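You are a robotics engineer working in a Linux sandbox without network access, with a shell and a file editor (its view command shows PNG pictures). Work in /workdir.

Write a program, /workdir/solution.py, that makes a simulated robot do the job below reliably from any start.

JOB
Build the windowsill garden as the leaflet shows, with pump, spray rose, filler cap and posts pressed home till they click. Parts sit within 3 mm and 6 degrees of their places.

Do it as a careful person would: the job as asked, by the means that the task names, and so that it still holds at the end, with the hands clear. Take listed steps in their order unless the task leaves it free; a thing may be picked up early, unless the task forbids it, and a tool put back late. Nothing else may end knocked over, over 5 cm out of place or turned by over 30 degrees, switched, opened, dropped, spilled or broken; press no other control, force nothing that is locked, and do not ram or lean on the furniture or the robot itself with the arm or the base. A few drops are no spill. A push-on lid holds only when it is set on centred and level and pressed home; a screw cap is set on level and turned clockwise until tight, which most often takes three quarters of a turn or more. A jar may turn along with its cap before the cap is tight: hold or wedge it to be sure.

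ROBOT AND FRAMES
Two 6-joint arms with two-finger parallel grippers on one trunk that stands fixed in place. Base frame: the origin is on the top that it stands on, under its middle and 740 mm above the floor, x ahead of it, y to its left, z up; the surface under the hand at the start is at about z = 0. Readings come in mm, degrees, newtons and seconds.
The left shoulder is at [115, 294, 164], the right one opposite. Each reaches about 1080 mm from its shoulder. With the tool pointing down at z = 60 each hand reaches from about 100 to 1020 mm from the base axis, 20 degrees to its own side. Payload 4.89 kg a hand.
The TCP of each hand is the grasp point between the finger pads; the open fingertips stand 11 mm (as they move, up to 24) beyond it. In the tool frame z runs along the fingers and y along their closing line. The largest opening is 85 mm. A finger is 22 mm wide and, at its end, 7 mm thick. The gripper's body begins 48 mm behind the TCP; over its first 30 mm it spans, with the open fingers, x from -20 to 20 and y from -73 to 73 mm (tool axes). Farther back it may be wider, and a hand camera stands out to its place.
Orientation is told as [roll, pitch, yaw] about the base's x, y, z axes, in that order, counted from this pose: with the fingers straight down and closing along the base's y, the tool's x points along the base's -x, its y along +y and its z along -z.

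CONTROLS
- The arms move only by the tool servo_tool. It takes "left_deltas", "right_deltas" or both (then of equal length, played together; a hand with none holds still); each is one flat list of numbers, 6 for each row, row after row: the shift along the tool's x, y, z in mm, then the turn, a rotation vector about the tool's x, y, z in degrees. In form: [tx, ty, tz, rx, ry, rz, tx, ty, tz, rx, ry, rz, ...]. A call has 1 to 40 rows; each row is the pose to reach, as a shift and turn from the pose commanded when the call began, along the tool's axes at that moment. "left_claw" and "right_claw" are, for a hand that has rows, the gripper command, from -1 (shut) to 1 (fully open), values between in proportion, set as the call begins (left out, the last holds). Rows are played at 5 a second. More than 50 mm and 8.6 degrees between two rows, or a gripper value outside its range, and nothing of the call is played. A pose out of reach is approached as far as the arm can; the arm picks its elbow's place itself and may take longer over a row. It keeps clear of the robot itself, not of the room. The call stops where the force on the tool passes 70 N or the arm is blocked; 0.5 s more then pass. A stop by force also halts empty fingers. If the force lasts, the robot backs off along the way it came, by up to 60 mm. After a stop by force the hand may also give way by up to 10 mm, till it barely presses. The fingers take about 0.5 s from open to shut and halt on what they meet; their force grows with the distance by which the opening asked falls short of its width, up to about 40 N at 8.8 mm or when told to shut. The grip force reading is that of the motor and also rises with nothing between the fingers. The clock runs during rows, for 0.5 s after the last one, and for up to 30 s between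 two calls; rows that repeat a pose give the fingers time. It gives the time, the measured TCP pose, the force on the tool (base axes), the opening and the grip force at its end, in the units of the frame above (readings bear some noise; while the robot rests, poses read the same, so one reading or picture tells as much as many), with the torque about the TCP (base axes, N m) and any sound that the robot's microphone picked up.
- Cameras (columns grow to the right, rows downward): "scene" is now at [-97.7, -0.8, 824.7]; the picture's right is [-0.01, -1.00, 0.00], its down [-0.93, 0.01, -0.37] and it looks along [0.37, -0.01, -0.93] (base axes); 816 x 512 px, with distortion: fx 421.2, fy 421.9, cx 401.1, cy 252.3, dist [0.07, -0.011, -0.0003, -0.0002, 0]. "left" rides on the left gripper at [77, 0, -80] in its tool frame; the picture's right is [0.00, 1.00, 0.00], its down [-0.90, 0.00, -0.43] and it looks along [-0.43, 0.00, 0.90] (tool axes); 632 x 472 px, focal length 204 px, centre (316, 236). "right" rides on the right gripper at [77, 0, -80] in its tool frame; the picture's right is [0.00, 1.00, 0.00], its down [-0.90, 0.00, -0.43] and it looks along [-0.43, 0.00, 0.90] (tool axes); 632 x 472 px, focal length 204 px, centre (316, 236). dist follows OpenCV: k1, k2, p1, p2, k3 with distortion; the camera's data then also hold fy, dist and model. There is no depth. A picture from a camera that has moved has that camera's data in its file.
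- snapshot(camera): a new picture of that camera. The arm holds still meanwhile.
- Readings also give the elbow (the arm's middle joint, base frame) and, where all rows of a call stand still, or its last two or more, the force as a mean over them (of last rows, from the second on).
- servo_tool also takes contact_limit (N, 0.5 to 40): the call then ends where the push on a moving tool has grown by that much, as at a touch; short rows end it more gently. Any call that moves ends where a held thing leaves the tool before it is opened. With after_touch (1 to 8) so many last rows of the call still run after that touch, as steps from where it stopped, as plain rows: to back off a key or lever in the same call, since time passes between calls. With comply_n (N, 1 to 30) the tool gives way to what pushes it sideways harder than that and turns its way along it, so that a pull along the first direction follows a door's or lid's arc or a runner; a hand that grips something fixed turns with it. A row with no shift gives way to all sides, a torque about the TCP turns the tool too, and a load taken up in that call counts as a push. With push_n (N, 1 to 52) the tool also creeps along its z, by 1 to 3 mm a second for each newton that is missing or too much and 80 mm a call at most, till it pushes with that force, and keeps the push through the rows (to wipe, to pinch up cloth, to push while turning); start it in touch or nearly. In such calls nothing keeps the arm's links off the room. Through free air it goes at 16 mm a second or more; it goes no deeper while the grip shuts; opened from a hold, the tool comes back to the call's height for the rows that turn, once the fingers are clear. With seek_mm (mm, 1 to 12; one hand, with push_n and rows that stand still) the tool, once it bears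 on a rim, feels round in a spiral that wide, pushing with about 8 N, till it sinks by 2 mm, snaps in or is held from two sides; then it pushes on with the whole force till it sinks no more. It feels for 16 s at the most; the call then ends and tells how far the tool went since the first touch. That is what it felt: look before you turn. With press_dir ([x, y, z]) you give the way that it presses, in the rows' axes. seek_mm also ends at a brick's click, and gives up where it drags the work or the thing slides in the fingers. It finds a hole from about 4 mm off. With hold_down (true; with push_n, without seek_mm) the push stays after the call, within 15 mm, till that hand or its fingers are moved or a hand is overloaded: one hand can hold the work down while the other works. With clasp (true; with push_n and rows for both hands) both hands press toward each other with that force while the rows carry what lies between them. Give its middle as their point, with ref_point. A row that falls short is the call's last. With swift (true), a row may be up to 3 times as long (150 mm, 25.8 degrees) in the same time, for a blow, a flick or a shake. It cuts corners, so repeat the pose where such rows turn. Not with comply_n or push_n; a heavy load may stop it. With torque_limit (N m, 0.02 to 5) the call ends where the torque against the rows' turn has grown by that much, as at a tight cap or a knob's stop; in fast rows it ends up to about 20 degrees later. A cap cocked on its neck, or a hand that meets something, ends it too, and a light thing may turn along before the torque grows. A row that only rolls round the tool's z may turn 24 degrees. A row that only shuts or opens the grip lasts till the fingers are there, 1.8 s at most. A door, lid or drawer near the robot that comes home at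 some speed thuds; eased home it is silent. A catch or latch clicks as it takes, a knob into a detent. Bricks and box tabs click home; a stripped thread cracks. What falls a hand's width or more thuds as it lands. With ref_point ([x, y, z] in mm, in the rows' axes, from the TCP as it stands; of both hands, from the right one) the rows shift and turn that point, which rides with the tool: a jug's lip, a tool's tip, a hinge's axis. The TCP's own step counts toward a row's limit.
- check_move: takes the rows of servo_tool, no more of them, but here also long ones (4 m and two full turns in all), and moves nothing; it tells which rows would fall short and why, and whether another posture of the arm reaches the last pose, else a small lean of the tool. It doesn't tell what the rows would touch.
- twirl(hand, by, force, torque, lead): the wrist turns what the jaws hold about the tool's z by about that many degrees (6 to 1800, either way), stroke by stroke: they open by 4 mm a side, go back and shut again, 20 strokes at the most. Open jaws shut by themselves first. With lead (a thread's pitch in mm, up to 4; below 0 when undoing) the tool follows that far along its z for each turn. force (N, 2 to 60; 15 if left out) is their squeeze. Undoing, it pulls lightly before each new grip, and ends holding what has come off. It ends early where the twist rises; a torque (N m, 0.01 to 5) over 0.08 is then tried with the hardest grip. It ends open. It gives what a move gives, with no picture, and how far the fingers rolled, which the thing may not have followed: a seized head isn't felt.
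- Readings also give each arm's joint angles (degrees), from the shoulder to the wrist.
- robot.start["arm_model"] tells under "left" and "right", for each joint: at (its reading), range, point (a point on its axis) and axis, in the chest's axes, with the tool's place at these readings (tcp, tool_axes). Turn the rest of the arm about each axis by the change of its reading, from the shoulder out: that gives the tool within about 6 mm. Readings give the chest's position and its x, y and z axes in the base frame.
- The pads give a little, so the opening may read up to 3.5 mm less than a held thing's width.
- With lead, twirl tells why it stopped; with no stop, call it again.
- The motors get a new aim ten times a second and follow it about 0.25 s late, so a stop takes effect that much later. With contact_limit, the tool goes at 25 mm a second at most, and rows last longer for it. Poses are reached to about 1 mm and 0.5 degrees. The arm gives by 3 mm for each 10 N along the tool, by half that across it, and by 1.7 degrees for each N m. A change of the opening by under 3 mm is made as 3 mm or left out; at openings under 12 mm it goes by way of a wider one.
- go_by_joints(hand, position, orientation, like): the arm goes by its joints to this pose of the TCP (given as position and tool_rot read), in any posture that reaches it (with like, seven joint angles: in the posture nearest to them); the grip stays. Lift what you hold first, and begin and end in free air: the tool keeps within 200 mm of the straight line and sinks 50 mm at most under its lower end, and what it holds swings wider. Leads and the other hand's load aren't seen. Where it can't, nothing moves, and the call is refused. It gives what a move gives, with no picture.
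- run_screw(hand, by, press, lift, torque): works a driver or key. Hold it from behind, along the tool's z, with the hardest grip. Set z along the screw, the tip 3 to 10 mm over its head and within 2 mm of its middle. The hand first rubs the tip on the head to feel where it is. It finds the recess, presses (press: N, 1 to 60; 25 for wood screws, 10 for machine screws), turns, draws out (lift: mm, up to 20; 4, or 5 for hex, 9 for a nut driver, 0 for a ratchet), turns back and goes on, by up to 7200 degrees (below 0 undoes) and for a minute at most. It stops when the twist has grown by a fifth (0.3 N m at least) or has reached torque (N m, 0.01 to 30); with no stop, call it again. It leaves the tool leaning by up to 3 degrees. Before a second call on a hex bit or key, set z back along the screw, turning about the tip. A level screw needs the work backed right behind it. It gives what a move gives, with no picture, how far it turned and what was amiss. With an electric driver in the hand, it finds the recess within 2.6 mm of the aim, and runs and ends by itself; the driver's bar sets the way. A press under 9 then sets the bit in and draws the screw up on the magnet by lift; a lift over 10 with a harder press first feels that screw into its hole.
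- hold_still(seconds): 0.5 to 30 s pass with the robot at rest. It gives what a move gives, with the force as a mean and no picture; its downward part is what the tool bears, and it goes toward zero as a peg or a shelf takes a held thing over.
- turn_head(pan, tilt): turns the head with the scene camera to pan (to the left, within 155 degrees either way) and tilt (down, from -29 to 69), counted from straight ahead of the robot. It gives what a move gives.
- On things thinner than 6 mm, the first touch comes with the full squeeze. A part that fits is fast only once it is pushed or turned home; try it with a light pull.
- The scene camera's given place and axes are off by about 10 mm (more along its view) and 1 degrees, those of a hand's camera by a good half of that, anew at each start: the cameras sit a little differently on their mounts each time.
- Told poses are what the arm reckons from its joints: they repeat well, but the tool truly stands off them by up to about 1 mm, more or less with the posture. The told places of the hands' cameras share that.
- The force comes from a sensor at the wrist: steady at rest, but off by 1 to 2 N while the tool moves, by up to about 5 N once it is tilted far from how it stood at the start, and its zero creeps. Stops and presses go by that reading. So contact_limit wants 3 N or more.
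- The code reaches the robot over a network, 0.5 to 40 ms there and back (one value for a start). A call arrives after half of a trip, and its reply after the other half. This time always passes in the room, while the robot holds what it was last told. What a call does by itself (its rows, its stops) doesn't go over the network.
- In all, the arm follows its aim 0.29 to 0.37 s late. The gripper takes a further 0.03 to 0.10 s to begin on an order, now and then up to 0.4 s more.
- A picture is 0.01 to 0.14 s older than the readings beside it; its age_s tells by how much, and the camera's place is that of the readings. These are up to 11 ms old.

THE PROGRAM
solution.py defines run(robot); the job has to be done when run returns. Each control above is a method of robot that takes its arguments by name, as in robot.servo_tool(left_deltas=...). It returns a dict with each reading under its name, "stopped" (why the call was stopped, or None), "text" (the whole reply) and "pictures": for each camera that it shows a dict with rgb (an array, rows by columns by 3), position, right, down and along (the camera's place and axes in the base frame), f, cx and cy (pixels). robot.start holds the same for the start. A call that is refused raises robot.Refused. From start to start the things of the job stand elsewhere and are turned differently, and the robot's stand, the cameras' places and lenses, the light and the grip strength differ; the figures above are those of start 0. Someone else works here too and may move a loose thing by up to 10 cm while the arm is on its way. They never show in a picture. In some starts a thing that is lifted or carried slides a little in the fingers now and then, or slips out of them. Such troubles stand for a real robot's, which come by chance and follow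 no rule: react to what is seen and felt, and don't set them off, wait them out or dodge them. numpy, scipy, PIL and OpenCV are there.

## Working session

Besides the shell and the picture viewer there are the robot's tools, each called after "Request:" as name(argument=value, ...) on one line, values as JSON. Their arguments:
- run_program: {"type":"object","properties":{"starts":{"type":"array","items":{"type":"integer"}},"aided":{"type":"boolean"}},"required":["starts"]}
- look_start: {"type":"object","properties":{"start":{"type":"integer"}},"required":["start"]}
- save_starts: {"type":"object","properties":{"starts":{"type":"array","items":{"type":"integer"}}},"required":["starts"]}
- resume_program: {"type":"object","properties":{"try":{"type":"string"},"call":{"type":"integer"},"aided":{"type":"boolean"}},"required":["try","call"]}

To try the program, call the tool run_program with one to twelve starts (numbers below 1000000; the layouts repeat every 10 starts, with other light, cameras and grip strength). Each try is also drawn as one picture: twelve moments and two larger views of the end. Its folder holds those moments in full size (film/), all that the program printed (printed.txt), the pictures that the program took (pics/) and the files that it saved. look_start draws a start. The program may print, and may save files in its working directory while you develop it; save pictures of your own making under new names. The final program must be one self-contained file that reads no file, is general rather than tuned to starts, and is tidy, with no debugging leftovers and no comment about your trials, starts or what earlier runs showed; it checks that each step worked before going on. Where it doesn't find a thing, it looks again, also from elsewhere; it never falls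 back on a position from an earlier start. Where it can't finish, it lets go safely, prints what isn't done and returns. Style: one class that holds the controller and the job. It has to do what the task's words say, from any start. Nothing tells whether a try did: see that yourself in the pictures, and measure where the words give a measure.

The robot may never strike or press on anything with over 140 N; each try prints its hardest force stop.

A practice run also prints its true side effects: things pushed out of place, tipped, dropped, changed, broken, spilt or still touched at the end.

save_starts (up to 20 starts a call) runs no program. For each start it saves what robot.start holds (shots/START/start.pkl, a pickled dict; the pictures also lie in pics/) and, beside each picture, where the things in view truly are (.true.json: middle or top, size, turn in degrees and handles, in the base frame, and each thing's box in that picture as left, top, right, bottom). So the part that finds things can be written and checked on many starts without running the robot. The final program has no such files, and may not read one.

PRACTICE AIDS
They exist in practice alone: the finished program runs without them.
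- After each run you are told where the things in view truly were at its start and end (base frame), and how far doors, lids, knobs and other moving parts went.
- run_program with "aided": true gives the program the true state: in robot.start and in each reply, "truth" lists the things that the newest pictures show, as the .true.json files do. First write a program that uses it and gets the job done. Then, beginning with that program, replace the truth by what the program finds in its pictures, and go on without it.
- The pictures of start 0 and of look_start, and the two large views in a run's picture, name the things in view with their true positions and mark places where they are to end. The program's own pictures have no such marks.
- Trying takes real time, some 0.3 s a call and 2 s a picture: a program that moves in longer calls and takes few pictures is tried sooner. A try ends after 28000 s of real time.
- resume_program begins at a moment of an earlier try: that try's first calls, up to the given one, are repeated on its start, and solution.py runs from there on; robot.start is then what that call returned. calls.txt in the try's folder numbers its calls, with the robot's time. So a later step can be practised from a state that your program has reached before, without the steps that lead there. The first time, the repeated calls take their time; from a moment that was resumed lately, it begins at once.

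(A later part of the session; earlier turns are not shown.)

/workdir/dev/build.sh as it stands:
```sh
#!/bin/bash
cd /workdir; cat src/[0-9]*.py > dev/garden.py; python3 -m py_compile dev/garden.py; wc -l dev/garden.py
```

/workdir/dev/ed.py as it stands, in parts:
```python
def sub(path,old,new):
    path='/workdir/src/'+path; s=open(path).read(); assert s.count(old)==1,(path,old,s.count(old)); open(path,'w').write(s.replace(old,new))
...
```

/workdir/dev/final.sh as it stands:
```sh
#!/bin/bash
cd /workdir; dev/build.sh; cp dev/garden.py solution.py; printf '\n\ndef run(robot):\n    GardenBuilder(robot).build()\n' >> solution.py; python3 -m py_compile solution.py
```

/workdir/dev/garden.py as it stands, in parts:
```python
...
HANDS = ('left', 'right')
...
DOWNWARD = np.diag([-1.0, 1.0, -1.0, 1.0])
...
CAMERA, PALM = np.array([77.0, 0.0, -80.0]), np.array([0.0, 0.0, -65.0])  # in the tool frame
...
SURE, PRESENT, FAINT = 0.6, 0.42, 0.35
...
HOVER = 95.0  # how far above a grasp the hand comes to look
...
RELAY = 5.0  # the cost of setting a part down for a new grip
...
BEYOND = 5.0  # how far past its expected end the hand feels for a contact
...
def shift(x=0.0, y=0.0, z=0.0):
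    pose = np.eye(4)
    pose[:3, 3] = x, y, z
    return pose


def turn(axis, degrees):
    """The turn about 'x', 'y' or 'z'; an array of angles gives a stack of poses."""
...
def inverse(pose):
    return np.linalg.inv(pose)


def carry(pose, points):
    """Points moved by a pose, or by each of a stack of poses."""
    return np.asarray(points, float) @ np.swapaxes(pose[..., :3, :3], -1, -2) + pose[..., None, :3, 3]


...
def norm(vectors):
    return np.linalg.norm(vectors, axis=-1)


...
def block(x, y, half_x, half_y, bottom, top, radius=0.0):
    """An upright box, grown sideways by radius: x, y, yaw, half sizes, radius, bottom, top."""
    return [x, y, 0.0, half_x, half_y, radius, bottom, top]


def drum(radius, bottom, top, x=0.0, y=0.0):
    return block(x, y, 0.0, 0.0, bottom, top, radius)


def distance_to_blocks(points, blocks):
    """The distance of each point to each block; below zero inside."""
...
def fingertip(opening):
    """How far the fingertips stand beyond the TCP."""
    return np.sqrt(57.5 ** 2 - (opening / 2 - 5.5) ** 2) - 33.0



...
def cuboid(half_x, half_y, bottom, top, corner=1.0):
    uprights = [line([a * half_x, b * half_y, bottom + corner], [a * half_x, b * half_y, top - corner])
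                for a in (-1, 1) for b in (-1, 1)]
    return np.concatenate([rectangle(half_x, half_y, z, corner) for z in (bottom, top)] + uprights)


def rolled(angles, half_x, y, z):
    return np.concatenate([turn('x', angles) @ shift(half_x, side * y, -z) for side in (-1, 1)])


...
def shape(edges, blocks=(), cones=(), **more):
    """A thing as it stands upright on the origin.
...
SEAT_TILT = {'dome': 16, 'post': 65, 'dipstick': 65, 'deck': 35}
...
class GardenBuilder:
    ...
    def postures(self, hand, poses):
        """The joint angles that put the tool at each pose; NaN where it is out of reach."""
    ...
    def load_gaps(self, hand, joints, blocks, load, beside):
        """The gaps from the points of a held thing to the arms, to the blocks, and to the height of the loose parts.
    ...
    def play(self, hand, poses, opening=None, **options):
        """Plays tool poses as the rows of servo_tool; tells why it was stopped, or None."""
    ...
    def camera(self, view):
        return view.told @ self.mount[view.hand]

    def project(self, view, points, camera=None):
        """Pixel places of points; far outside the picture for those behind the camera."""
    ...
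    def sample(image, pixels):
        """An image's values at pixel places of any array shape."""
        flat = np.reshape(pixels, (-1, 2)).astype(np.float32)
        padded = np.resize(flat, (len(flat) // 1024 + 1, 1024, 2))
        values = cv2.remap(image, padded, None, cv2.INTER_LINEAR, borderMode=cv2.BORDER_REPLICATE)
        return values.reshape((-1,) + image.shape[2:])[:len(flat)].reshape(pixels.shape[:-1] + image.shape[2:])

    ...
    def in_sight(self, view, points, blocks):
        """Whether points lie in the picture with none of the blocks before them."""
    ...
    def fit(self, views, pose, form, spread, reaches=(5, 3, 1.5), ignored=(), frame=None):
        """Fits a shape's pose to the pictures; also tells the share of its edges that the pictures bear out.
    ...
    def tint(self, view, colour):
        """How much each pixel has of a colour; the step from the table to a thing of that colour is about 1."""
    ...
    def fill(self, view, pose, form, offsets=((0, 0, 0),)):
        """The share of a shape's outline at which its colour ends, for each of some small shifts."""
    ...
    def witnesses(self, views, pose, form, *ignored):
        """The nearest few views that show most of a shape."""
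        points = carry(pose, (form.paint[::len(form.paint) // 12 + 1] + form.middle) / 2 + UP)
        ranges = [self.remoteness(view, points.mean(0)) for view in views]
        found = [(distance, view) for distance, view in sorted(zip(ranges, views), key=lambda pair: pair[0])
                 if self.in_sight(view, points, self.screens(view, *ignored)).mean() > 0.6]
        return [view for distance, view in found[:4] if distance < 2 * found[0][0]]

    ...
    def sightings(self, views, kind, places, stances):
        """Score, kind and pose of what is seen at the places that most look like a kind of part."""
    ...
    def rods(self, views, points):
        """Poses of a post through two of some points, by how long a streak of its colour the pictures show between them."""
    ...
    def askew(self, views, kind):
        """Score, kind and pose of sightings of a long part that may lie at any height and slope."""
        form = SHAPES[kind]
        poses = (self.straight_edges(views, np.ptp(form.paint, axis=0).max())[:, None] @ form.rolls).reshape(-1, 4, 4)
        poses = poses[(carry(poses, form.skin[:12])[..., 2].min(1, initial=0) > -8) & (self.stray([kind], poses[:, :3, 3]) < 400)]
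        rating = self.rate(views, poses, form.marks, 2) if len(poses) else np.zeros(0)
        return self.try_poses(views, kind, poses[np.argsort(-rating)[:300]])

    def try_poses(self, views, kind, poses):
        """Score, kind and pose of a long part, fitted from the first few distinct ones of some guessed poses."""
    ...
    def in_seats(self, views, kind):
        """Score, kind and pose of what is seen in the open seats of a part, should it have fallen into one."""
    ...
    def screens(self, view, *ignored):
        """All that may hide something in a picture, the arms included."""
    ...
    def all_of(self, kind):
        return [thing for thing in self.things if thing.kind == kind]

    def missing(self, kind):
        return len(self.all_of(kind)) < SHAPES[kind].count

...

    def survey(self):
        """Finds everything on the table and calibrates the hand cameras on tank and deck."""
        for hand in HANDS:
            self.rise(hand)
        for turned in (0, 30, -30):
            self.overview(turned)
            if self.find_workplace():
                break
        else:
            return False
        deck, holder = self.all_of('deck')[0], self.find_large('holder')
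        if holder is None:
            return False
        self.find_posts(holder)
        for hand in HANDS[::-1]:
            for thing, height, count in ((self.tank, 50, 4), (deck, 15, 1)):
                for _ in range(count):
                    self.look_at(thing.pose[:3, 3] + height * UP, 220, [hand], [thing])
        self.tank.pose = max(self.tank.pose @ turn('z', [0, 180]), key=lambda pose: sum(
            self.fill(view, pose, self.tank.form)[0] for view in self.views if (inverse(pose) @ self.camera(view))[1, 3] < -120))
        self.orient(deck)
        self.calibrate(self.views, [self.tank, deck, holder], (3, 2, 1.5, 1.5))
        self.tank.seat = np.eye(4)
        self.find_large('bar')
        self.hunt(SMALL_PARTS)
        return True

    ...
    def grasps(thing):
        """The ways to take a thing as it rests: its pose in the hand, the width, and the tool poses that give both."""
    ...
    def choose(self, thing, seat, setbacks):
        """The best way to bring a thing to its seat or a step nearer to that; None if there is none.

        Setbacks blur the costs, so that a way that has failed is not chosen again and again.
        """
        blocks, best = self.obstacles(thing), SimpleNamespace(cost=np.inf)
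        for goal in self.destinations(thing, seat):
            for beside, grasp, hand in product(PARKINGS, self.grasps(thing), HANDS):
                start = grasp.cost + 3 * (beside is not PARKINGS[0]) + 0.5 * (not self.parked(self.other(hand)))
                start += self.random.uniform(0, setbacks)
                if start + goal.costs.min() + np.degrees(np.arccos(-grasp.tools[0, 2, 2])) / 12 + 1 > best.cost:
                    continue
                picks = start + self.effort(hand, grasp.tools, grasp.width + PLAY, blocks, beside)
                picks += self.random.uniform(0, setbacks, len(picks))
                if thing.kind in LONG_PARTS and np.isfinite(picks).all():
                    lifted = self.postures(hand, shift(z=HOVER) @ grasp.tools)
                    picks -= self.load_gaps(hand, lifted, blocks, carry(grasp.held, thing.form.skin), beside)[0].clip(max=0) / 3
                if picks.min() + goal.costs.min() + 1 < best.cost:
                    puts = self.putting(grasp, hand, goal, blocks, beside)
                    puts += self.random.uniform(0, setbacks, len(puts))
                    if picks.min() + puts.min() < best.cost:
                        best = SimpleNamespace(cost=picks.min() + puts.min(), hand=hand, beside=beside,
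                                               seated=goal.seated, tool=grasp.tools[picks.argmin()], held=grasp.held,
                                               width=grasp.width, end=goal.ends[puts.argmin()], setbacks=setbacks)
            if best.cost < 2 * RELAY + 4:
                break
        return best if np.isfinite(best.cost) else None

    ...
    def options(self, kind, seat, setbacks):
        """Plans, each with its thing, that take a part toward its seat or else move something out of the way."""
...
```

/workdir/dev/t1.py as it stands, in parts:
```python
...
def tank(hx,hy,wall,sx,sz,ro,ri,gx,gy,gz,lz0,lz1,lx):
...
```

```bash
cd /workdir && python3 - <<'EOF'
import glob
fs=sorted(glob.glob('src/[0-9]*.py'))
for f in fs:
    s=open(f).read().strip('\n')+'\n'
    n=f.split('/')[1][:2]
    lead={'00':'','05':'\n\n','07':'\n\n','08':'\n\n','10':'\n\n'}.get(n,'\n')
    open(f,'w').write(lead+s)
EOF
dev/final.sh; grep -n '.\{121,\}' src/*.py
```

```text
2069 dev/garden.py
src/07_shapes.py:66:    sides = [line(turn('z', angle)[:3, :3] @ [cone[0], 0, cone[1]], turn('z', angle)[:3, :3] @ [cone[2], 0, cone[3]])[:, :3]
src/08_parts.py:29:    return shape([cuboid(166, 19, 0, 16), stripe, holes], [block(0, 0, 166, 19, 0, 16)], colour='green', pieces=[stripe],
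src/08_parts.py:30:                 marks=top[::2], ends=np.r_[top[top[:, 3] == 0], holes], rolls=rolled(np.arange(-40, 41, 20), 140, 6.8, 16))
src/08_parts.py:80:    'basket': turned_shape([(15, 0, 18.5, 33.7), (24.25, 33.7, 24.25, 45.5)], [(19.9, 45.5)], 15, colour='black', count=4),
src/08_parts.py:88:           'post': (shift(z=156) @ DOWNWARD, shape([SHAPES['post'].ends], SHAPES['post'].blocks, SHAPES['post'].cones[1:]))}
src/08_parts.py:90:                  [drum(radius, bottom, top, x) for x in (-153, 153) for radius, bottom, top in ((6.9, -99, 0), (3.4, 0, 14))])
src/08_parts.py:94:# How each part is taken, the best way first: its width there, the middle of the grip (x, z), how far the fingertips reach
src/20_arm.py:46:        body = np.r_[balls([0, 0, -115], [0, 0, -185], 42, 3), [[-42, 0, -105, 28], [81, 0, -100, 22], [52, 0, -114, 14]]]
src/20_arm.py:59:        """For each set of joint angles, the gaps to the robot itself, from links and fingers to the blocks, and to the floor.
src/40_vision.py:56:            pieces = [[(x, y, z) for x in (-12.5, 12.5) for y in (inner - 1.5, inner + 14) for z in (tip + 1.5, tip - 40)],
src/40_vision.py:150:        away = ((self.project(match.view, carry(pose, match.edges[:, :3]), camera) - match.pixels) * match.across).sum(1)
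src/45_detect.py:21:            view.maps[colour] = np.uint8(50 * np.maximum(share * (5.6 - green) / 0.7 if colour == 'black' else share, 0))
src/45_detect.py:68:        spread = (5, 5, 5, 10, 10, 10) if leaning else (6, 6, 0, 0, 0, 0 if form.round and abs(pose[2, 2]) > 0.999 else 8)
src/45_detect.py:78:            pose, support = self.fit(views, pose, form, spread, reaches[-3:], ignored, shift(*carry(pose, [form.middle])[0]))
src/45_detect.py:163:        return [(score, name, pose) for score, name, pose in found if score > FAINT and self.has_room(SHAPES[name], pose)]
src/45_detect.py:180:            return self.askew(views, kind) + self.try_poses(views, kind, self.rods(views, middles[np.argsort(-rating)[:250]]))
src/45_detect.py:196:        """Poses of a post through two of some points, by how long a streak of its colour the pictures show between them."""
src/45_detect.py:202:            colour = [self.sample(self.tint(view, 'metal'), self.project(view, spots + way * aside / norm(aside)[:, None]))
src/45_detect.py:212:            ends = cv2.createLineSegmentDetector().detect(np.uint8(16 * np.sqrt(np.float32(view.rgb[..., 0]))))[0].reshape(-1, 2, 2)
src/45_detect.py:234:        poses = poses[(carry(poses, form.skin[:12])[..., 2].min(1, initial=0) > -8) & (self.stray([kind], poses[:, :3, 3]) < 400)]
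src/50_world.py:54:        """The missing things at each place where they were believed to be since they were last held, the latest first."""
src/50_world.py:66:        places = carry(self.table.pose, [(x, y, 0) for x in range(-620, 621, step) for y in range(-470, back + 1, step)])
src/50_world.py:77:            grid = carry(thing.pose, list(product(np.arange(5 - half_x, half_x, 5), np.arange(5 - half_y, half_y, 5), [level])))
src/55_survey.py:85:        seen = sum(self.in_sight(view, places, self.screens(view)) * (300 / norm(places - self.camera(view)[:3, 3])) ** 3
src/55_survey.py:99:            found += self.sightings(self.views, kind, places, stances) + (self.in_seats(self.views, kind) if fallen else [])
src/55_survey.py:161:            if self.missing('post') and score > least and all(norm(pose - post.pose).max() > 20 for post in self.all_of('post')):
src/55_survey.py:222:            self.fill(view, pose, self.tank.form)[0] for view in self.views if (inverse(pose) @ self.camera(view))[1, 3] < -120))
src/60_grasp.py:20:                    sunk = depth * np.cos(np.radians(pitch)) + 11 * abs(np.sin(np.radians(pitch))) + 2.5 + ground - middle[2]
src/60_grasp.py:25:                    if (sunk > depth + 3 or distance_to_blocks(carry(inverse(held), [PALM]), thing.form.blocks).min() < 25
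src/60_grasp.py:28:                    seats = x == 0 and abs(held[1, 2]) < 0.03 and -held[2, 2] > np.cos(np.radians(SEAT_TILT.get(thing.kind, 2)))
src/60_grasp.py:29:                    found.append(SimpleNamespace(held=held, width=width, seats=seats, cost=1.2 * rank + max(sunk, 0) / 4,
src/60_grasp.py:60:        stance = shift(*-carry(stance, [thing.form.middle])[0, :2], -carry(stance, thing.form.skin)[:, 2].min()) @ stance
src/60_grasp.py:75:        return SimpleNamespace(seated=False, ends=ends, costs=np.where(blocked, np.inf, RELAY + cost[chosen] - cost.min()))
src/60_grasp.py:103:        for grasp, hand in product(self.grasps(SimpleNamespace(kind=thing.kind, form=thing.form, pose=starts[0])), HANDS):
src/60_grasp.py:126:                    picks -= self.load_gaps(hand, lifted, blocks, carry(grasp.held, thing.form.skin), beside)[0].clip(max=0) / 3
src/70_handle.py:25:                    and 1 < norm(thing.pose[:2, 3] - target[:2]) < 150 and self.witnesses([view], thing.pose, thing.form, thing)):
src/70_handle.py:80:        thing.pose = self.fit([view], shift(*left) @ gripped, thing.form, (0.6, 0.3, 0, 0, 0, 0.4), (3, 1.5), [thing], pads)[0]
src/70_handle.py:168:            heights = np.r_[start:rim + 4:-4.0, rim + 3:rim - 3:-1.0, rim - 3:3:-3.0, min(3, rim - 3):-BEYOND:-1.0] - start
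src/70_handle.py:169:            if not self.play(hand, [shift(z=height) @ self.aim[hand] for height in heights[heights <= 0]], contact_limit=4):
src/70_handle.py:230:        """Pushes on a part's top with the fingers shut, and may draw it along; tells how high above that top they bear."""
src/70_handle.py:232:        top = shift(*rims[rims[:, 2] > rims[:, 2].max() - 1, :2].mean(0), self.blocks_of(thing.kind, thing.pose)[:, 7].max())
src/70_handle.py:259:        gaps = distance_to_blocks(middle + np.multiply.outer([0.3, 1, 2], ways), blocks[blocks[:, 7] > middle[2]]).min(2)
src/70_handle.py:392:            plan, thing = min(self.options(kind, seat, setbacks), key=lambda option: option[0].cost, default=(None, None))
```

```bash
cd /workdir/dev && cp garden.py /tmp/before.py && cat > /tmp/e2.py <<'EOF'
from ed import *
def br(f,before,after,indent):
    """break the line between two texts"""
    sub(f,before+' '+after,before+'\n'+' '*indent+after)
br('07_shapes.py',"[cone[0], 0, cone[1]],","turn('z', angle)",18)
sub('08_parts.py','''    return shape([cuboid(166, 19, 0, 16), stripe, holes], [block(0, 0, 166, 19, 0, 16)], colour='green', pieces=[stripe],
                 marks=top[::2], ends=np.r_[top[top[:, 3] == 0], holes], rolls=rolled(np.arange(-40, 41, 20), 140, 6.8, 16))''',
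'''    return shape([cuboid(166, 19, 0, 16), stripe, holes], [block(0, 0, 166, 19, 0, 16)], colour='green',
                 pieces=[stripe], marks=top[::2], ends=np.r_[top[top[:, 3] == 0], holes],
                 rolls=rolled(np.arange(-40, 41, 20), 140, 6.8, 16))''')
br('08_parts.py',"[(19.9, 45.5)], 15,","colour='black'",27)
br('08_parts.py',"'post': (shift(z=156) @ DOWNWARD,","shape(",20)
br('08_parts.py',"[drum(radius, bottom, top, x) for x in (-153, 153)","for radius, bottom",19)
sub('08_parts.py','''# How each part is taken, the best way first: its width there, the middle of the grip (x, z), how far the fingertips reach
# past that,''','''# How each part is taken, the best way first: its width there, the middle of the grip (x, z), how far the fingertips
# reach past that,''')
br('20_arm.py',"[0, 0, -185], 42, 3),","[[-42",21)
sub('20_arm.py','For each set of joint angles, the gaps to the robot itself, from links and fingers to the blocks, and to the floor.','For each posture, the gaps to the robot itself, from links and fingers to the blocks, and to the floor.')
br('40_vision.py',"for y in (inner - 1.5, inner + 14)","for z in (tip + 1.5",23)
sub('40_vision.py','''        away = ((self.project(match.view, carry(pose, match.edges[:, :3]), camera) - match.pixels) * match.across).sum(1)
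''','''        pixels = self.project(match.view, carry(pose, match.edges[:, :3]), camera)
        away = ((pixels - match.pixels) * match.across).sum(1)
''')
f='45_detect.py'
sub(f,'''            view.maps[colour] = np.uint8(50 * np.maximum(share * (5.6 - green) / 0.7 if colour == 'black' else share, 0))
''','''            if colour == 'black':
                share = share * (5.6 - green) / 0.7
            view.maps[colour] = np.uint8(50 * np.maximum(share, 0))
''')
sub(f,'''        spread = (5, 5, 5, 10, 10, 10) if leaning else (6, 6, 0, 0, 0, 0 if form.round and abs(pose[2, 2]) > 0.999 else 8)
''','''        spin = 0 if form.round and abs(pose[2, 2]) > 0.999 else 8
        spread = (5, 5, 5, 10, 10, 10) if leaning else (6, 6, 0, 0, 0, spin)
''')
sub(f,'''            pose, support = self.fit(views, pose, form, spread, reaches[-3:], ignored, shift(*carry(pose, [form.middle])[0]))
''','''            middle = shift(*carry(pose, [form.middle])[0])
            pose, support = self.fit(views, pose, form, spread, reaches[-3:], ignored, middle)
''')
br(f,"return [(score, name, pose) for score, name, pose in found","if score > FAINT",16)
sub(f,'''            return self.askew(views, kind) + self.try_poses(views, kind, self.rods(views, middles[np.argsort(-rating)[:250]]))
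''','''            guesses = self.rods(views, middles[np.argsort(-rating)[:250]])
            return self.askew(views, kind) + self.try_poses(views, kind, guesses)
''')
sub(f,'Poses of a post through two of some points, by how long a streak of its colour the pictures show between them.','Poses of a post through two of some points, by how long a streak of its colour is seen between them.')
sub(f,'''            colour = [self.sample(self.tint(view, 'metal'), self.project(view, spots + way * aside / norm(aside)[:, None]))
''','''            aside /= norm(aside)[:, None]
            colour = [self.sample(self.tint(view, 'metal'), self.project(view, spots + way * aside))
''')
sub(f,'''            ends = cv2.createLineSegmentDetector().detect(np.uint8(16 * np.sqrt(np.float32(view.rgb[..., 0]))))[0].reshape(-1, 2, 2)
''','''            grey = np.uint8(16 * np.sqrt(np.float32(view.rgb[..., 0])))
            ends = cv2.createLineSegmentDetector().detect(grey)[0].reshape(-1, 2, 2)
''')
br(f,"[..., 2].min(1, initial=0) > -8)","& (self.stray",22)
f='50_world.py'
sub(f,'The missing things at each place where they were believed to be since they were last held, the latest first.','The missing things at each place where they were believed to be since last held, the latest first.')
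sub(f,'''[(x, y, 0) for x in range(-620, 621, step) for y in range(-470, back + 1, step)])''','''list(product(range(-620, 621, step), range(-470, back + 1, step), [0])))''')
sub(f,'''            grid = carry(thing.pose, list(product(np.arange(5 - half_x, half_x, 5), np.arange(5 - half_y, half_y, 5), [level])))
''','''            grid = product(np.arange(5 - half_x, half_x, 5), np.arange(5 - half_y, half_y, 5), [level])
            grid = carry(thing.pose, list(grid))
''')
f='55_survey.py'
sub(f,'''        seen = sum(self.in_sight(view, places, self.screens(view)) * (300 / norm(places - self.camera(view)[:3, 3])) ** 3
                   for view in self.views) + sum(norm(places - point) < 110 for point in self.sought)
''','''        seen = sum(norm(places - point) < 110 for point in self.sought)
        for view in self.views:
            nearness = 300 / norm(places - self.camera(view)[:3, 3])
            seen = seen + self.in_sight(view, places, self.screens(view)) * nearness ** 3
''')
sub(f,'''            found += self.sightings(self.views, kind, places, stances) + (self.in_seats(self.views, kind) if fallen else [])
''','''            found += self.sightings(self.views, kind, places, stances)
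            found += self.in_seats(self.views, kind) if fallen else []
''')
sub(f,'''            if self.missing('post') and score > least and all(norm(pose - post.pose).max() > 20 for post in self.all_of('post')):
''','''            new = all(norm(pose - post.pose).max() > 20 for post in self.all_of('post'))
            if new and score > least and self.missing('post'):
''')
sub(f,'''        self.tank.pose = max(self.tank.pose @ turn('z', [0, 180]), key=lambda pose: sum(
            self.fill(view, pose, self.tank.form)[0] for view in self.views if (inverse(pose) @ self.camera(view))[1, 3] < -120))
''','''        self.tank.pose = max(self.tank.pose @ turn('z', [0, 180]), key=self.label_seen)
''')
sub(f,'''    def survey(self):''','''    def label_seen(self, pose):
        """How well the pictures show the label where a tank in this pose has it."""
        return sum(self.fill(view, pose, self.tank.form)[0] for view in self.views
                   if (inverse(pose) @ self.camera(view))[1, 3] < -120)

    def survey(self):''')
f='60_grasp.py'
sub(f,'''                    sunk = depth * np.cos(np.radians(pitch)) + 11 * abs(np.sin(np.radians(pitch))) + 2.5 + ground - middle[2]
''','''                    cos, sin = np.cos(np.radians(pitch)), np.sin(np.radians(pitch))
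                    sunk = depth * cos + 11 * abs(sin) + 2.5 + ground - middle[2]
''')
sub(f,'''                    if (sunk > depth + 3 or distance_to_blocks(carry(inverse(held), [PALM]), thing.form.blocks).min() < 25
                            or ((abs(across) < 12) & (abs(along) > width / 2 + 1) & (deep < fingertip(width))).any()):
                        continue
                    seats = x == 0 and abs(held[1, 2]) < 0.03 and -held[2, 2] > np.cos(np.radians(SEAT_TILT.get(thing.kind, 2)))
                    found.append(SimpleNamespace(held=held, width=width, seats=seats, cost=1.2 * rank + max(sunk, 0) / 4,
                                                 tools=pose @ turn('z', spins) @ inverse(held)))
''','''                    too_wide = ((abs(across) < 12) & (abs(along) > width / 2 + 1) & (deep < fingertip(width))).any()
                    palm_gap = distance_to_blocks(carry(inverse(held), [PALM]), thing.form.blocks).min()
                    if sunk > depth + 3 or palm_gap < 25 or too_wide:
                        continue
                    straight = -held[2, 2] > np.cos(np.radians(SEAT_TILT.get(thing.kind, 2)))
                    found.append(SimpleNamespace(held=held, width=width, cost=1.2 * rank + max(sunk, 0) / 4,
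                                                 seats=x == 0 and abs(held[1, 2]) < 0.03 and straight,
                                                 tools=pose @ turn('z', spins) @ inverse(held)))
''')
sub(f,'''        stance = shift(*-carry(stance, [thing.form.middle])[0, :2], -carry(stance, thing.form.skin)[:, 2].min()) @ stance
''','''        lowest = carry(stance, thing.form.skin)[:, 2].min()
        stance = shift(*-carry(stance, [thing.form.middle])[0, :2], -lowest) @ stance
''')
sub(f,'''        return SimpleNamespace(seated=False, ends=ends, costs=np.where(blocked, np.inf, RELAY + cost[chosen] - cost.min()))
''','''        costs = np.where(blocked, np.inf, RELAY + cost[chosen] - cost.min())
        return SimpleNamespace(seated=False, ends=ends, costs=costs)
''')
sub(f,'''        for grasp, hand in product(self.grasps(SimpleNamespace(kind=thing.kind, form=thing.form, pose=starts[0])), HANDS):
''','''        resting = SimpleNamespace(kind=thing.kind, form=thing.form, pose=starts[0])
        for grasp, hand in product(self.grasps(resting), HANDS):
''')
sub(f,'''                    lifted = self.postures(hand, shift(z=HOVER) @ grasp.tools)
                    picks -= self.load_gaps(hand, lifted, blocks, carry(grasp.held, thing.form.skin), beside)[0].clip(max=0) / 3
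''','''                    lifted, load = self.postures(hand, shift(z=HOVER) @ grasp.tools), carry(grasp.held, thing.form.skin)
                    picks -= self.load_gaps(hand, lifted, blocks, load, beside)[0].clip(max=0) / 3
''')
f='70_handle.py'
br(f,"target[:2]) < 150","and self.witnesses([view]",20)
sub(f,'''        thing.pose = self.fit([view], shift(*left) @ gripped, thing.form, (0.6, 0.3, 0, 0, 0, 0.4), (3, 1.5), [thing], pads)[0]
''','''        spread = (0.6, 0.3, 0, 0, 0, 0.4)
        thing.pose = self.fit([view], shift(*left) @ gripped, thing.form, spread, (3, 1.5), [thing], pads)[0]
''')
sub(f,'''            heights = np.r_[start:rim + 4:-4.0, rim + 3:rim - 3:-1.0, rim - 3:3:-3.0, min(3, rim - 3):-BEYOND:-1.0] - start
            if not self.play(hand, [shift(z=height) @ self.aim[hand] for height in heights[heights <= 0]], contact_limit=4):
''','''            heights = np.r_[start:rim + 4:-4.0, rim + 3:rim - 3:-1.0, rim - 3:3:-3.0, min(3, rim - 3):-BEYOND:-1.0]
            poses = [shift(z=height - start) @ self.aim[hand] for height in heights[heights <= start]]
            if not self.play(hand, poses, contact_limit=4):
''')
sub(f,"Pushes on a part's top with the fingers shut, and may draw it along; tells how high above that top they bear.","Pushes on a part's top with shut fingers, and may draw it along; tells how high above that top they bear.")
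br(f,"rims[:, 2].max() - 1, :2].mean(0),","self.blocks_of",20)
sub(f,'''        gaps = distance_to_blocks(middle + np.multiply.outer([0.3, 1, 2], ways), blocks[blocks[:, 7] > middle[2]]).min(2)
''','''        passed = middle + np.multiply.outer([0.3, 1, 2], ways)
        gaps = distance_to_blocks(passed, blocks[blocks[:, 7] > middle[2]]).min(2)
''')
sub(f,'''            plan, thing = min(self.options(kind, seat, setbacks), key=lambda option: option[0].cost, default=(None, None))
''','''            plan, thing = min(self.options(kind, seat, setbacks), key=lambda one: one[0].cost, default=(None, None))
''')
EOF
PYTHONPATH=. python3 /tmp/e2.py && cd /workdir && dev/final.sh && grep -n '.\{121,\}' solution.py; diff /tmp/before.py dev/garden.py | grep '^>' | head -150 | cut -c1-125
```

```text
2106 dev/garden.py
>     sides = [line(turn('z', angle)[:3, :3] @ [cone[0], 0, cone[1]],
>                   turn('z', angle)[:3, :3] @ [cone[2], 0, cone[3]])[:, :3]
>     return shape([cuboid(166, 19, 0, 16), stripe, holes], [block(0, 0, 166, 19, 0, 16)], colour='green',
>                  pieces=[stripe], marks=top[::2], ends=np.r_[top[top[:, 3] == 0], holes],
>                  rolls=rolled(np.arange(-40, 41, 20), 140, 6.8, 16))
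>     'basket': turned_shape([(15, 0, 18.5, 33.7), (24.25, 33.7, 24.25, 45.5)], [(19.9, 45.5)], 15,
>                            colour='black', count=4),
>            'post': (shift(z=156) @ DOWNWARD,
>                     shape([SHAPES['post'].ends], SHAPES['post'].blocks, SHAPES['post'].cones[1:]))}
>                   [drum(radius, bottom, top, x) for x in (-153, 153)
>                    for radius, bottom, top in ((6.9, -99, 0), (3.4, 0, 14))])
> # How each part is taken, the best way first: its width there, the middle of the grip (x, z), how far the fingertips
> # reach past that, and the part's axis along which the fingers close (None for a round part).
>         body = np.r_[balls([0, 0, -115], [0, 0, -185], 42, 3),
>                      [[-42, 0, -105, 28], [81, 0, -100, 22], [52, 0, -114, 14]]]
>         """For each posture, the gaps to the robot itself, from links and fingers to the blocks, and to the floor.
>             pieces = [[(x, y, z) for x in (-12.5, 12.5) for y in (inner - 1.5, inner + 14)
>                        for z in (tip + 1.5, tip - 40)],
>         pixels = self.project(match.view, carry(pose, match.edges[:, :3]), camera)
>         away = ((pixels - match.pixels) * match.across).sum(1)
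>             if colour == 'black':
>                 share = share * (5.6 - green) / 0.7
>             view.maps[colour] = np.uint8(50 * np.maximum(share, 0))
>         spin = 0 if form.round and abs(pose[2, 2]) > 0.999 else 8
>         spread = (5, 5, 5, 10, 10, 10) if leaning else (6, 6, 0, 0, 0, spin)
>             middle = shift(*carry(pose, [form.middle])[0])
>             pose, support = self.fit(views, pose, form, spread, reaches[-3:], ignored, middle)
>         return [(score, name, pose) for score, name, pose in found
>                 if score > FAINT and self.has_room(SHAPES[name], pose)]
>             guesses = self.rods(views, middles[np.argsort(-rating)[:250]])
>             return self.askew(views, kind) + self.try_poses(views, kind, guesses)
>         """Poses of a post through two of some points, by how long a streak of its colour is seen between them."""
>             aside /= norm(aside)[:, None]
>             colour = [self.sample(self.tint(view, 'metal'), self.project(view, spots + way * aside))
>             grey = np.uint8(16 * np.sqrt(np.float32(view.rgb[..., 0])))
>             ends = cv2.createLineSegmentDetector().detect(grey)[0].reshape(-1, 2, 2)
>         poses = poses[(carry(poses, form.skin[:12])[..., 2].min(1, initial=0) > -8)
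>                       & (self.stray([kind], poses[:, :3, 3]) < 400)]
>         """The missing things at each place where they were believed to be since last held, the latest first."""
>         places = carry(self.table.pose, list(product(range(-620, 621, step), range(-470, back + 1, step), [0])))
>             grid = product(np.arange(5 - half_x, half_x, 5), np.arange(5 - half_y, half_y, 5), [level])
>             grid = carry(thing.pose, list(grid))
>         seen = sum(norm(places - point) < 110 for point in self.sought)
>         for view in self.views:
>             nearness = 300 / norm(places - self.camera(view)[:3, 3])
>             seen = seen + self.in_sight(view, places, self.screens(view)) * nearness ** 3
>             found += self.sightings(self.views, kind, places, stances)
>             found += self.in_seats(self.views, kind) if fallen else []
>             new = all(norm(pose - post.pose).max() > 20 for post in self.all_of('post'))
>             if new and score > least and self.missing('post'):
>     def label_seen(self, pose):
>         """How well the pictures show the label where a tank in this pose has it."""
>         return sum(self.fill(view, pose, self.tank.form)[0] for view in self.views
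>                    if (inverse(pose) @ self.camera(view))[1, 3] < -120)
> 
>         self.tank.pose = max(self.tank.pose @ turn('z', [0, 180]), key=self.label_seen)
>                     cos, sin = np.cos(np.radians(pitch)), np.sin(np.radians(pitch))
>                     sunk = depth * cos + 11 * abs(sin) + 2.5 + ground - middle[2]
>                     too_wide = ((abs(across) < 12) & (abs(along) > width / 2 + 1) & (deep < fingertip(width))).any()
>                     palm_gap = distance_to_blocks(carry(inverse(held), [PALM]), thing.form.blocks).min()
>                     if sunk > depth + 3 or palm_gap < 25 or too_wide:
>                     straight = -held[2, 2] > np.cos(np.radians(SEAT_TILT.get(thing.kind, 2)))
>                     found.append(SimpleNamespace(held=held, width=width, cost=1.2 * rank + max(sunk, 0) / 4,
>                                                  seats=x == 0 and abs(held[1, 2]) < 0.03 and straight,
>         lowest = carry(stance, thing.form.skin)[:, 2].min()
>         stance = shift(*-carry(stance, [thing.form.middle])[0, :2], -lowest) @ stance
>         costs = np.where(blocked, np.inf, RELAY + cost[chosen] - cost.min())
>         return SimpleNamespace(seated=False, ends=ends, costs=costs)
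>         resting = SimpleNamespace(kind=thing.kind, form=thing.form, pose=starts[0])
>         for grasp, hand in product(self.grasps(resting), HANDS):
>                     lifted, load = self.postures(hand, shift(z=HOVER) @ grasp.tools), carry(grasp.held, thing.form.skin)
>                     picks -= self.load_gaps(hand, lifted, blocks, load, beside)[0].clip(max=0) / 3
>                     and 1 < norm(thing.pose[:2, 3] - target[:2]) < 150
>                     and self.witnesses([view], thing.pose, thing.form, thing)):
>         spread = (0.6, 0.3, 0, 0, 0, 0.4)
>         thing.pose = self.fit([view], shift(*left) @ gripped, thing.form, spread, (3, 1.5), [thing], pads)[0]
>             heights = np.r_[start:rim + 4:-4.0, rim + 3:rim - 3:-1.0, rim - 3:3:-3.0, min(3, rim - 3):-BEYOND:-1.0]
>             poses = [shift(z=height - start) @ self.aim[hand] for height in heights[heights <= start]]
>             if not self.play(hand, poses, contact_limit=4):
>         """Pushes on a part's top with shut fingers, and may draw it along; tells how high above that top they bear."""
>         top = shift(*rims[rims[:, 2] > rims[:, 2].max() - 1, :2].mean(0),
>                     self.blocks_of(thing.kind, thing.pose)[:, 7].max())
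>         passed = middle + np.multiply.outer([0.3, 1, 2], ways)
>         gaps = distance_to_blocks(passed, blocks[blocks[:, 7] > middle[2]]).min(2)
>             plan, thing = min(self.options(kind, seat, setbacks), key=lambda one: one[0].cost, default=(None, None))
```

```bash
cd /workdir && cp -r src /tmp/src_v31 && tail -5 solution.py && python3 -c "
import solution; print('ok')"; free -m
```

```text
        print('Not done: ' + ', '.join(step[0] for step in steps) if steps else 'The garden is built.')


def run(robot):
    GardenBuilder(robot).build()
ok
               total        used        free      shared  buff/cache   available
Mem:            3984         373        3508          13         349        3611
Swap:              0           0           0
```

Request:
run_program(starts=[140,141,142,143,144])

```text
start 140: the program ran to its end; ended at 1319 s after 800 calls; force stops 0; side effects: none; picture: runs/032_start140/film.png
truly, at the start (base frame, mm): planting deck middle [363.0, -183.0, 16.0], turned -127.0 degrees; slotted basket middle [300.0, 443.0, 23.0], turned -37.0 degrees; cress pod middle [511.0, 323.0, 32.0], turned 44.0 degrees; growing dome middle [233.0, 376.0, 22.0], turned 19.0 degrees; slotted basket middle [568.0, 579.0, 23.0], turned 11.0 degrees; cress pod middle [404.0, 333.0, 32.0], turned -10.0 degrees; growing dome middle [79.0, 174.0, 22.0], turned 120.0 degrees; slotted basket middle [589.0, 418.0, 23.0], turned 68.0 degrees; cress pod middle [178.0, 261.0, 32.0], turned 117.0 degrees; growing dome middle [72.0, 59.0, 22.0], turned -138.0 degrees; slotted basket middle [619.0, 327.0, 23.0], turned -3.0 degrees; cress pod middle [508.0, 205.0, 32.0], turned -52.0 degrees; growing dome middle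 [183.0, -126.0, 22.0], turned 21.0 degrees; dipstick middle [300.0, 268.0, 35.0], turned 13.0 degrees; lamp bar middle [-76.0, -142.0, 8.0], turned -48.0 degrees; small pump middle [484.0, 41.0, 16.0], turned -137.0 degrees
truly, at the end (base frame, mm): planting deck middle [322.0, 92.0, 77.0], turned -140.0 degrees; slotted basket middle [268.0, 3.0, 62.0], turned -86.0 degrees; cress pod middle [375.0, 180.0, 74.0], turned 25.0 degrees; growing dome middle [268.0, 4.0, 95.0], turned 74.0 degrees; slotted basket middle [375.0, 180.0, 62.0], turned -39.0 degrees; cress pod middle [226.0, 53.0, 74.0], turned -74.0 degrees; growing dome middle [225.0, 54.0, 95.0], turned 145.0 degrees; slotted basket middle [225.0, 54.0, 62.0], turned 5.0 degrees; cress pod middle [269.0, 4.0, 74.0], turned 53.0 degrees; growing dome middle [418.0, 130.0, 95.0], turned -53.0 degrees; slotted basket middle [418.0, 130.0, 62.0], turned 23.0 degrees; cress pod middle [417.0, 130.0, 74.0], turned -87.0 degrees; growing dome middle [375.0, 181.0, 95.0], turned -13.0 degrees; dipstick middle [293.0, 125.0, 53.0], turned 9.0 degrees; lamp bar middle [321.0, 91.0, 180.0], turned -140.0 degrees; filler cap middle [350.0, 59.0, 83.0], turned 80.0 degrees
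The garden is built.

start 141: the program ran to its end; ended at 1916 s after 1139 calls; force stops 0; side effects: none; picture: runs/032_start141/film.png
truly, at the start (base frame, mm): planting deck middle [471.0, -466.0, 16.0], turned 96.0 degrees; slotted basket middle [772.0, 80.0, 23.0], turned -33.0 degrees; cress pod middle [1015.0, 17.0, 32.0], turned -67.0 degrees; growing dome middle [405.0, 54.0, 22.0], turned 66.0 degrees; slotted basket middle [851.0, -140.0, 23.0], turned 179.0 degrees; cress pod middle [1082.0, -123.0, 32.0], turned 118.0 degrees; growing dome middle [550.0, -2.0, 22.0], turned -162.0 degrees; slotted basket middle [754.0, -70.0, 23.0], turned -52.0 degrees; cress pod middle [865.0, -224.0, 32.0], turned -68.0 degrees; slotted basket middle [928.0, -65.0, 23.0], turned 126.0 degrees; cress pod middle [1010.0, -111.0, 32.0], turned 18.0 degrees; small pump middle [787.0, -225.0, 16.0], turned -38.0 degrees; spray rose middle [717.0, -210.0, 13.0], turned -130.0 degrees; filler cap middle [831.0, -69.0, 9.0], turned -58.0 degrees; garden tank middle [516.0, -183.0, 34.0], turned 174.0 degrees; leaflet middle [877.0, -423.0, 133.0], turned 173.0 degrees
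truly, at the end (base frame, mm): planting deck middle [515.0, -182.0, 77.0], turned 173.0 degrees; slotted basket middle [608.0, -227.0, 62.0], turned 171.0 degrees; cress pod middle [421.0, -138.0, 74.0], turned -88.0 degrees; growing dome middle [607.0, -227.0, 95.0], turned 69.0 degrees; slotted basket middle [422.0, -138.0, 62.0], turned 126.0 degrees; cress pod middle [414.0, -202.0, 74.0], turned 51.0 degrees; growing dome middle [614.0, -161.0, 95.0], turned -153.0 degrees; slotted basket middle [615.0, -161.0, 62.0], turned -57.0 degrees; cress pod middle [615.0, -162.0, 74.0], turned -67.0 degrees; growing dome middle [422.0, -138.0, 95.0], turned -94.0 degrees; slotted basket middle [414.0, -203.0, 62.0], turned 135.0 degrees; cress pod middle [609.0, -227.0, 74.0], turned 16.0 degrees; growing dome middle [414.0, -203.0, 95.0], turned 114.0 degrees; dipstick middle [520.0, -138.0, 53.0], turned -86.0 degrees; lamp bar middle [515.0, -183.0, 180.0], turned 174.0 degrees; filler cap middle [510.0, -226.0, 83.0], turned 11.0 degrees
The garden is built.

start 142: the program ran to its end; ended at 1369 s after 833 calls; force stops 0; side effects: none; picture: runs/032_start142/film.png
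truly, at the start (base frame, mm): planting deck middle [435.0, -94.0, 16.0], turned -139.0 degrees; slotted basket middle [265.0, 351.0, 23.0], turned 19.0 degrees; cress pod middle [470.0, 204.0, 32.0], turned -8.0 degrees; growing dome middle [108.0, 206.0, 22.0], turned 66.0 degrees; slotted basket middle [195.0, 271.0, 23.0], turned -10.0 degrees; cress pod middle [530.0, 255.0, 32.0], turned -16.0 degrees; growing dome middle [-121.0, -148.0, 22.0], turned 133.0 degrees; slotted basket middle [365.0, 282.0, 23.0], turned -35.0 degrees; cress pod middle [557.0, 179.0, 32.0], turned -124.0 degrees; growing dome middle [225.0, 161.0, 22.0], turned -66.0 degrees; slotted basket middle [469.0, 366.0, 23.0], turned 145.0 degrees; cress pod middle [562.0, 331.0, 32.0], turned 41.0 degrees; growing dome middle [193.0, -201.0, 22.0], turned 150.0 degrees; dipstick middle [141.0, 125.0, 35.0], turned 142.0 degrees; lamp bar middle [-7.0, -181.0, 8.0], turned -51.0 degrees; spray rose middle [519.0, 544.0, 13.0], turned 177.0 degrees
truly, at the end (base frame, mm): planting deck middle [303.0, 58.0, 77.0], turned -142.0 degrees; slotted basket middle [206.0, 23.0, 62.0], turned -93.0 degrees; cress pod middle [361.0, 145.0, 74.0], turned 22.0 degrees; growing dome middle [206.0, 23.0, 95.0], turned 75.0 degrees; slotted basket middle [247.0, -29.0, 62.0], turned -47.0 degrees; cress pod middle [401.0, 94.0, 74.0], turned -68.0 degrees; growing dome middle [247.0, -29.0, 95.0], turned -174.0 degrees; slotted basket middle [400.0, 93.0, 62.0], turned -27.0 degrees; cress pod middle [248.0, -29.0, 74.0], turned -160.0 degrees; growing dome middle [360.0, 145.0, 95.0], turned -43.0 degrees; slotted basket middle [360.0, 145.0, 62.0], turned 108.0 degrees; cress pod middle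 [206.0, 22.0, 74.0], turned -11.0 degrees; growing dome middle [400.0, 93.0, 95.0], turned -140.0 degrees; dipstick middle [276.0, 92.0, 53.0], turned 165.0 degrees; lamp bar middle [303.0, 57.0, 180.0], turned 38.0 degrees; filler cap middle [330.0, 23.0, 83.0], turned 121.0 degrees
The garden is built.

start 143: the simulator could not run this start; take another

start 144: the program ran to its end; ended at 1585 s after 897 calls; force stops 0; side effects: none; picture: runs/032_start144/film.png
truly, at the start (base frame, mm): planting deck middle [406.0, -96.0, 16.0], turned -121.0 degrees; slotted basket middle [271.0, 243.0, 23.0], turned 84.0 degrees; cress pod middle [424.0, 397.0, 32.0], turned 178.0 degrees; growing dome middle [211.0, -190.0, 22.0], turned -147.0 degrees; slotted basket middle [445.0, 606.0, 23.0], turned -77.0 degrees; cress pod middle [559.0, 432.0, 32.0], turned 21.0 degrees; growing dome middle [-46.0, -319.0, 22.0], turned 163.0 degrees; slotted basket middle [379.0, 341.0, 23.0], turned 37.0 degrees; cress pod middle [234.0, 328.0, 32.0], turned 95.0 degrees; growing dome middle [160.0, 210.0, 22.0], turned 126.0 degrees; slotted basket middle [660.0, 501.0, 23.0], turned -52.0 degrees; cress pod middle [345.0, 465.0, 32.0], turned -3.0 degrees; growing dome middle [105.0, 111.0, 22.0], turned -61.0 degrees; dipstick middle [16.0, 94.0, 35.0], turned -147.0 degrees; lamp bar middle [93.0, -299.0, 8.0], turned 140.0 degrees; small pump middle [626.0, 356.0, 16.0], turned 96.0 degrees
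truly, at the end (base frame, mm): planting deck middle [307.0, 89.0, 77.0], turned 48.0 degrees; slotted basket middle [349.0, 184.0, 62.0], turned 116.0 degrees; cress pod middle [217.0, 39.0, 74.0], turned 121.0 degrees; growing dome middle [217.0, 38.0, 95.0], turned -128.0 degrees; slotted basket middle [267.0, -6.0, 62.0], turned -164.0 degrees; cress pod middle [268.0, -7.0, 74.0], turned -33.0 degrees; growing dome middle [349.0, 184.0, 95.0], turned -113.0 degrees; slotted basket middle [397.0, 141.0, 62.0], turned 25.0 degrees; cress pod middle [348.0, 185.0, 74.0], turned 53.0 degrees; growing dome middle [397.0, 140.0, 95.0], turned 55.0 degrees; slotted basket middle [217.0, 38.0, 62.0], turned -94.0 degrees; cress pod middle [397.0, 140.0, 74.0], turned -60.0 degrees; growing dome middle [266.0, -6.0, 95.0], turned -28.0 degrees; dipstick middle [340.0, 60.0, 53.0], turned -114.0 degrees; lamp bar middle [306.0, 89.0, 180.0], turned 48.0 degrees; filler cap middle [274.0, 119.0, 83.0], turned 51.0 degrees
The garden is built.
```

```bash
cd /workdir; ls runs | tail -6; ls runs/032_start143 2>/dev/null | head; tail -3 runs/032_start143/calls.txt 2>/dev/null | cut -c1-200; dmesg 2>/dev/null | tail -5; df -h /workdir /tmp | cat; cat /sys/fs/cgroup/memory.events 2>/dev/null; cat /sys/fs/cgroup/memory.peak 2>/dev/null; ls runs/032_start140; head -5 runs/032_start140/calls.txt | cut -c1-300
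```

```text
031_start137
031_start138
032_start140
032_start141
032_start142
032_start144
Filesystem      Size  Used Avail Use% Mounted on
/dev/vda        252G  6.8G   75G   9% /
/dev/vda        252G  6.8G   75G   9% /
calls.txt
film
film.png
pics
printed.txt
solution.py
1 1.8 s servo_tool
2 3.5 s servo_tool
3 4.6 s servo_tool
4 6.3 s servo_tool
5 9.5 s servo_tool
```

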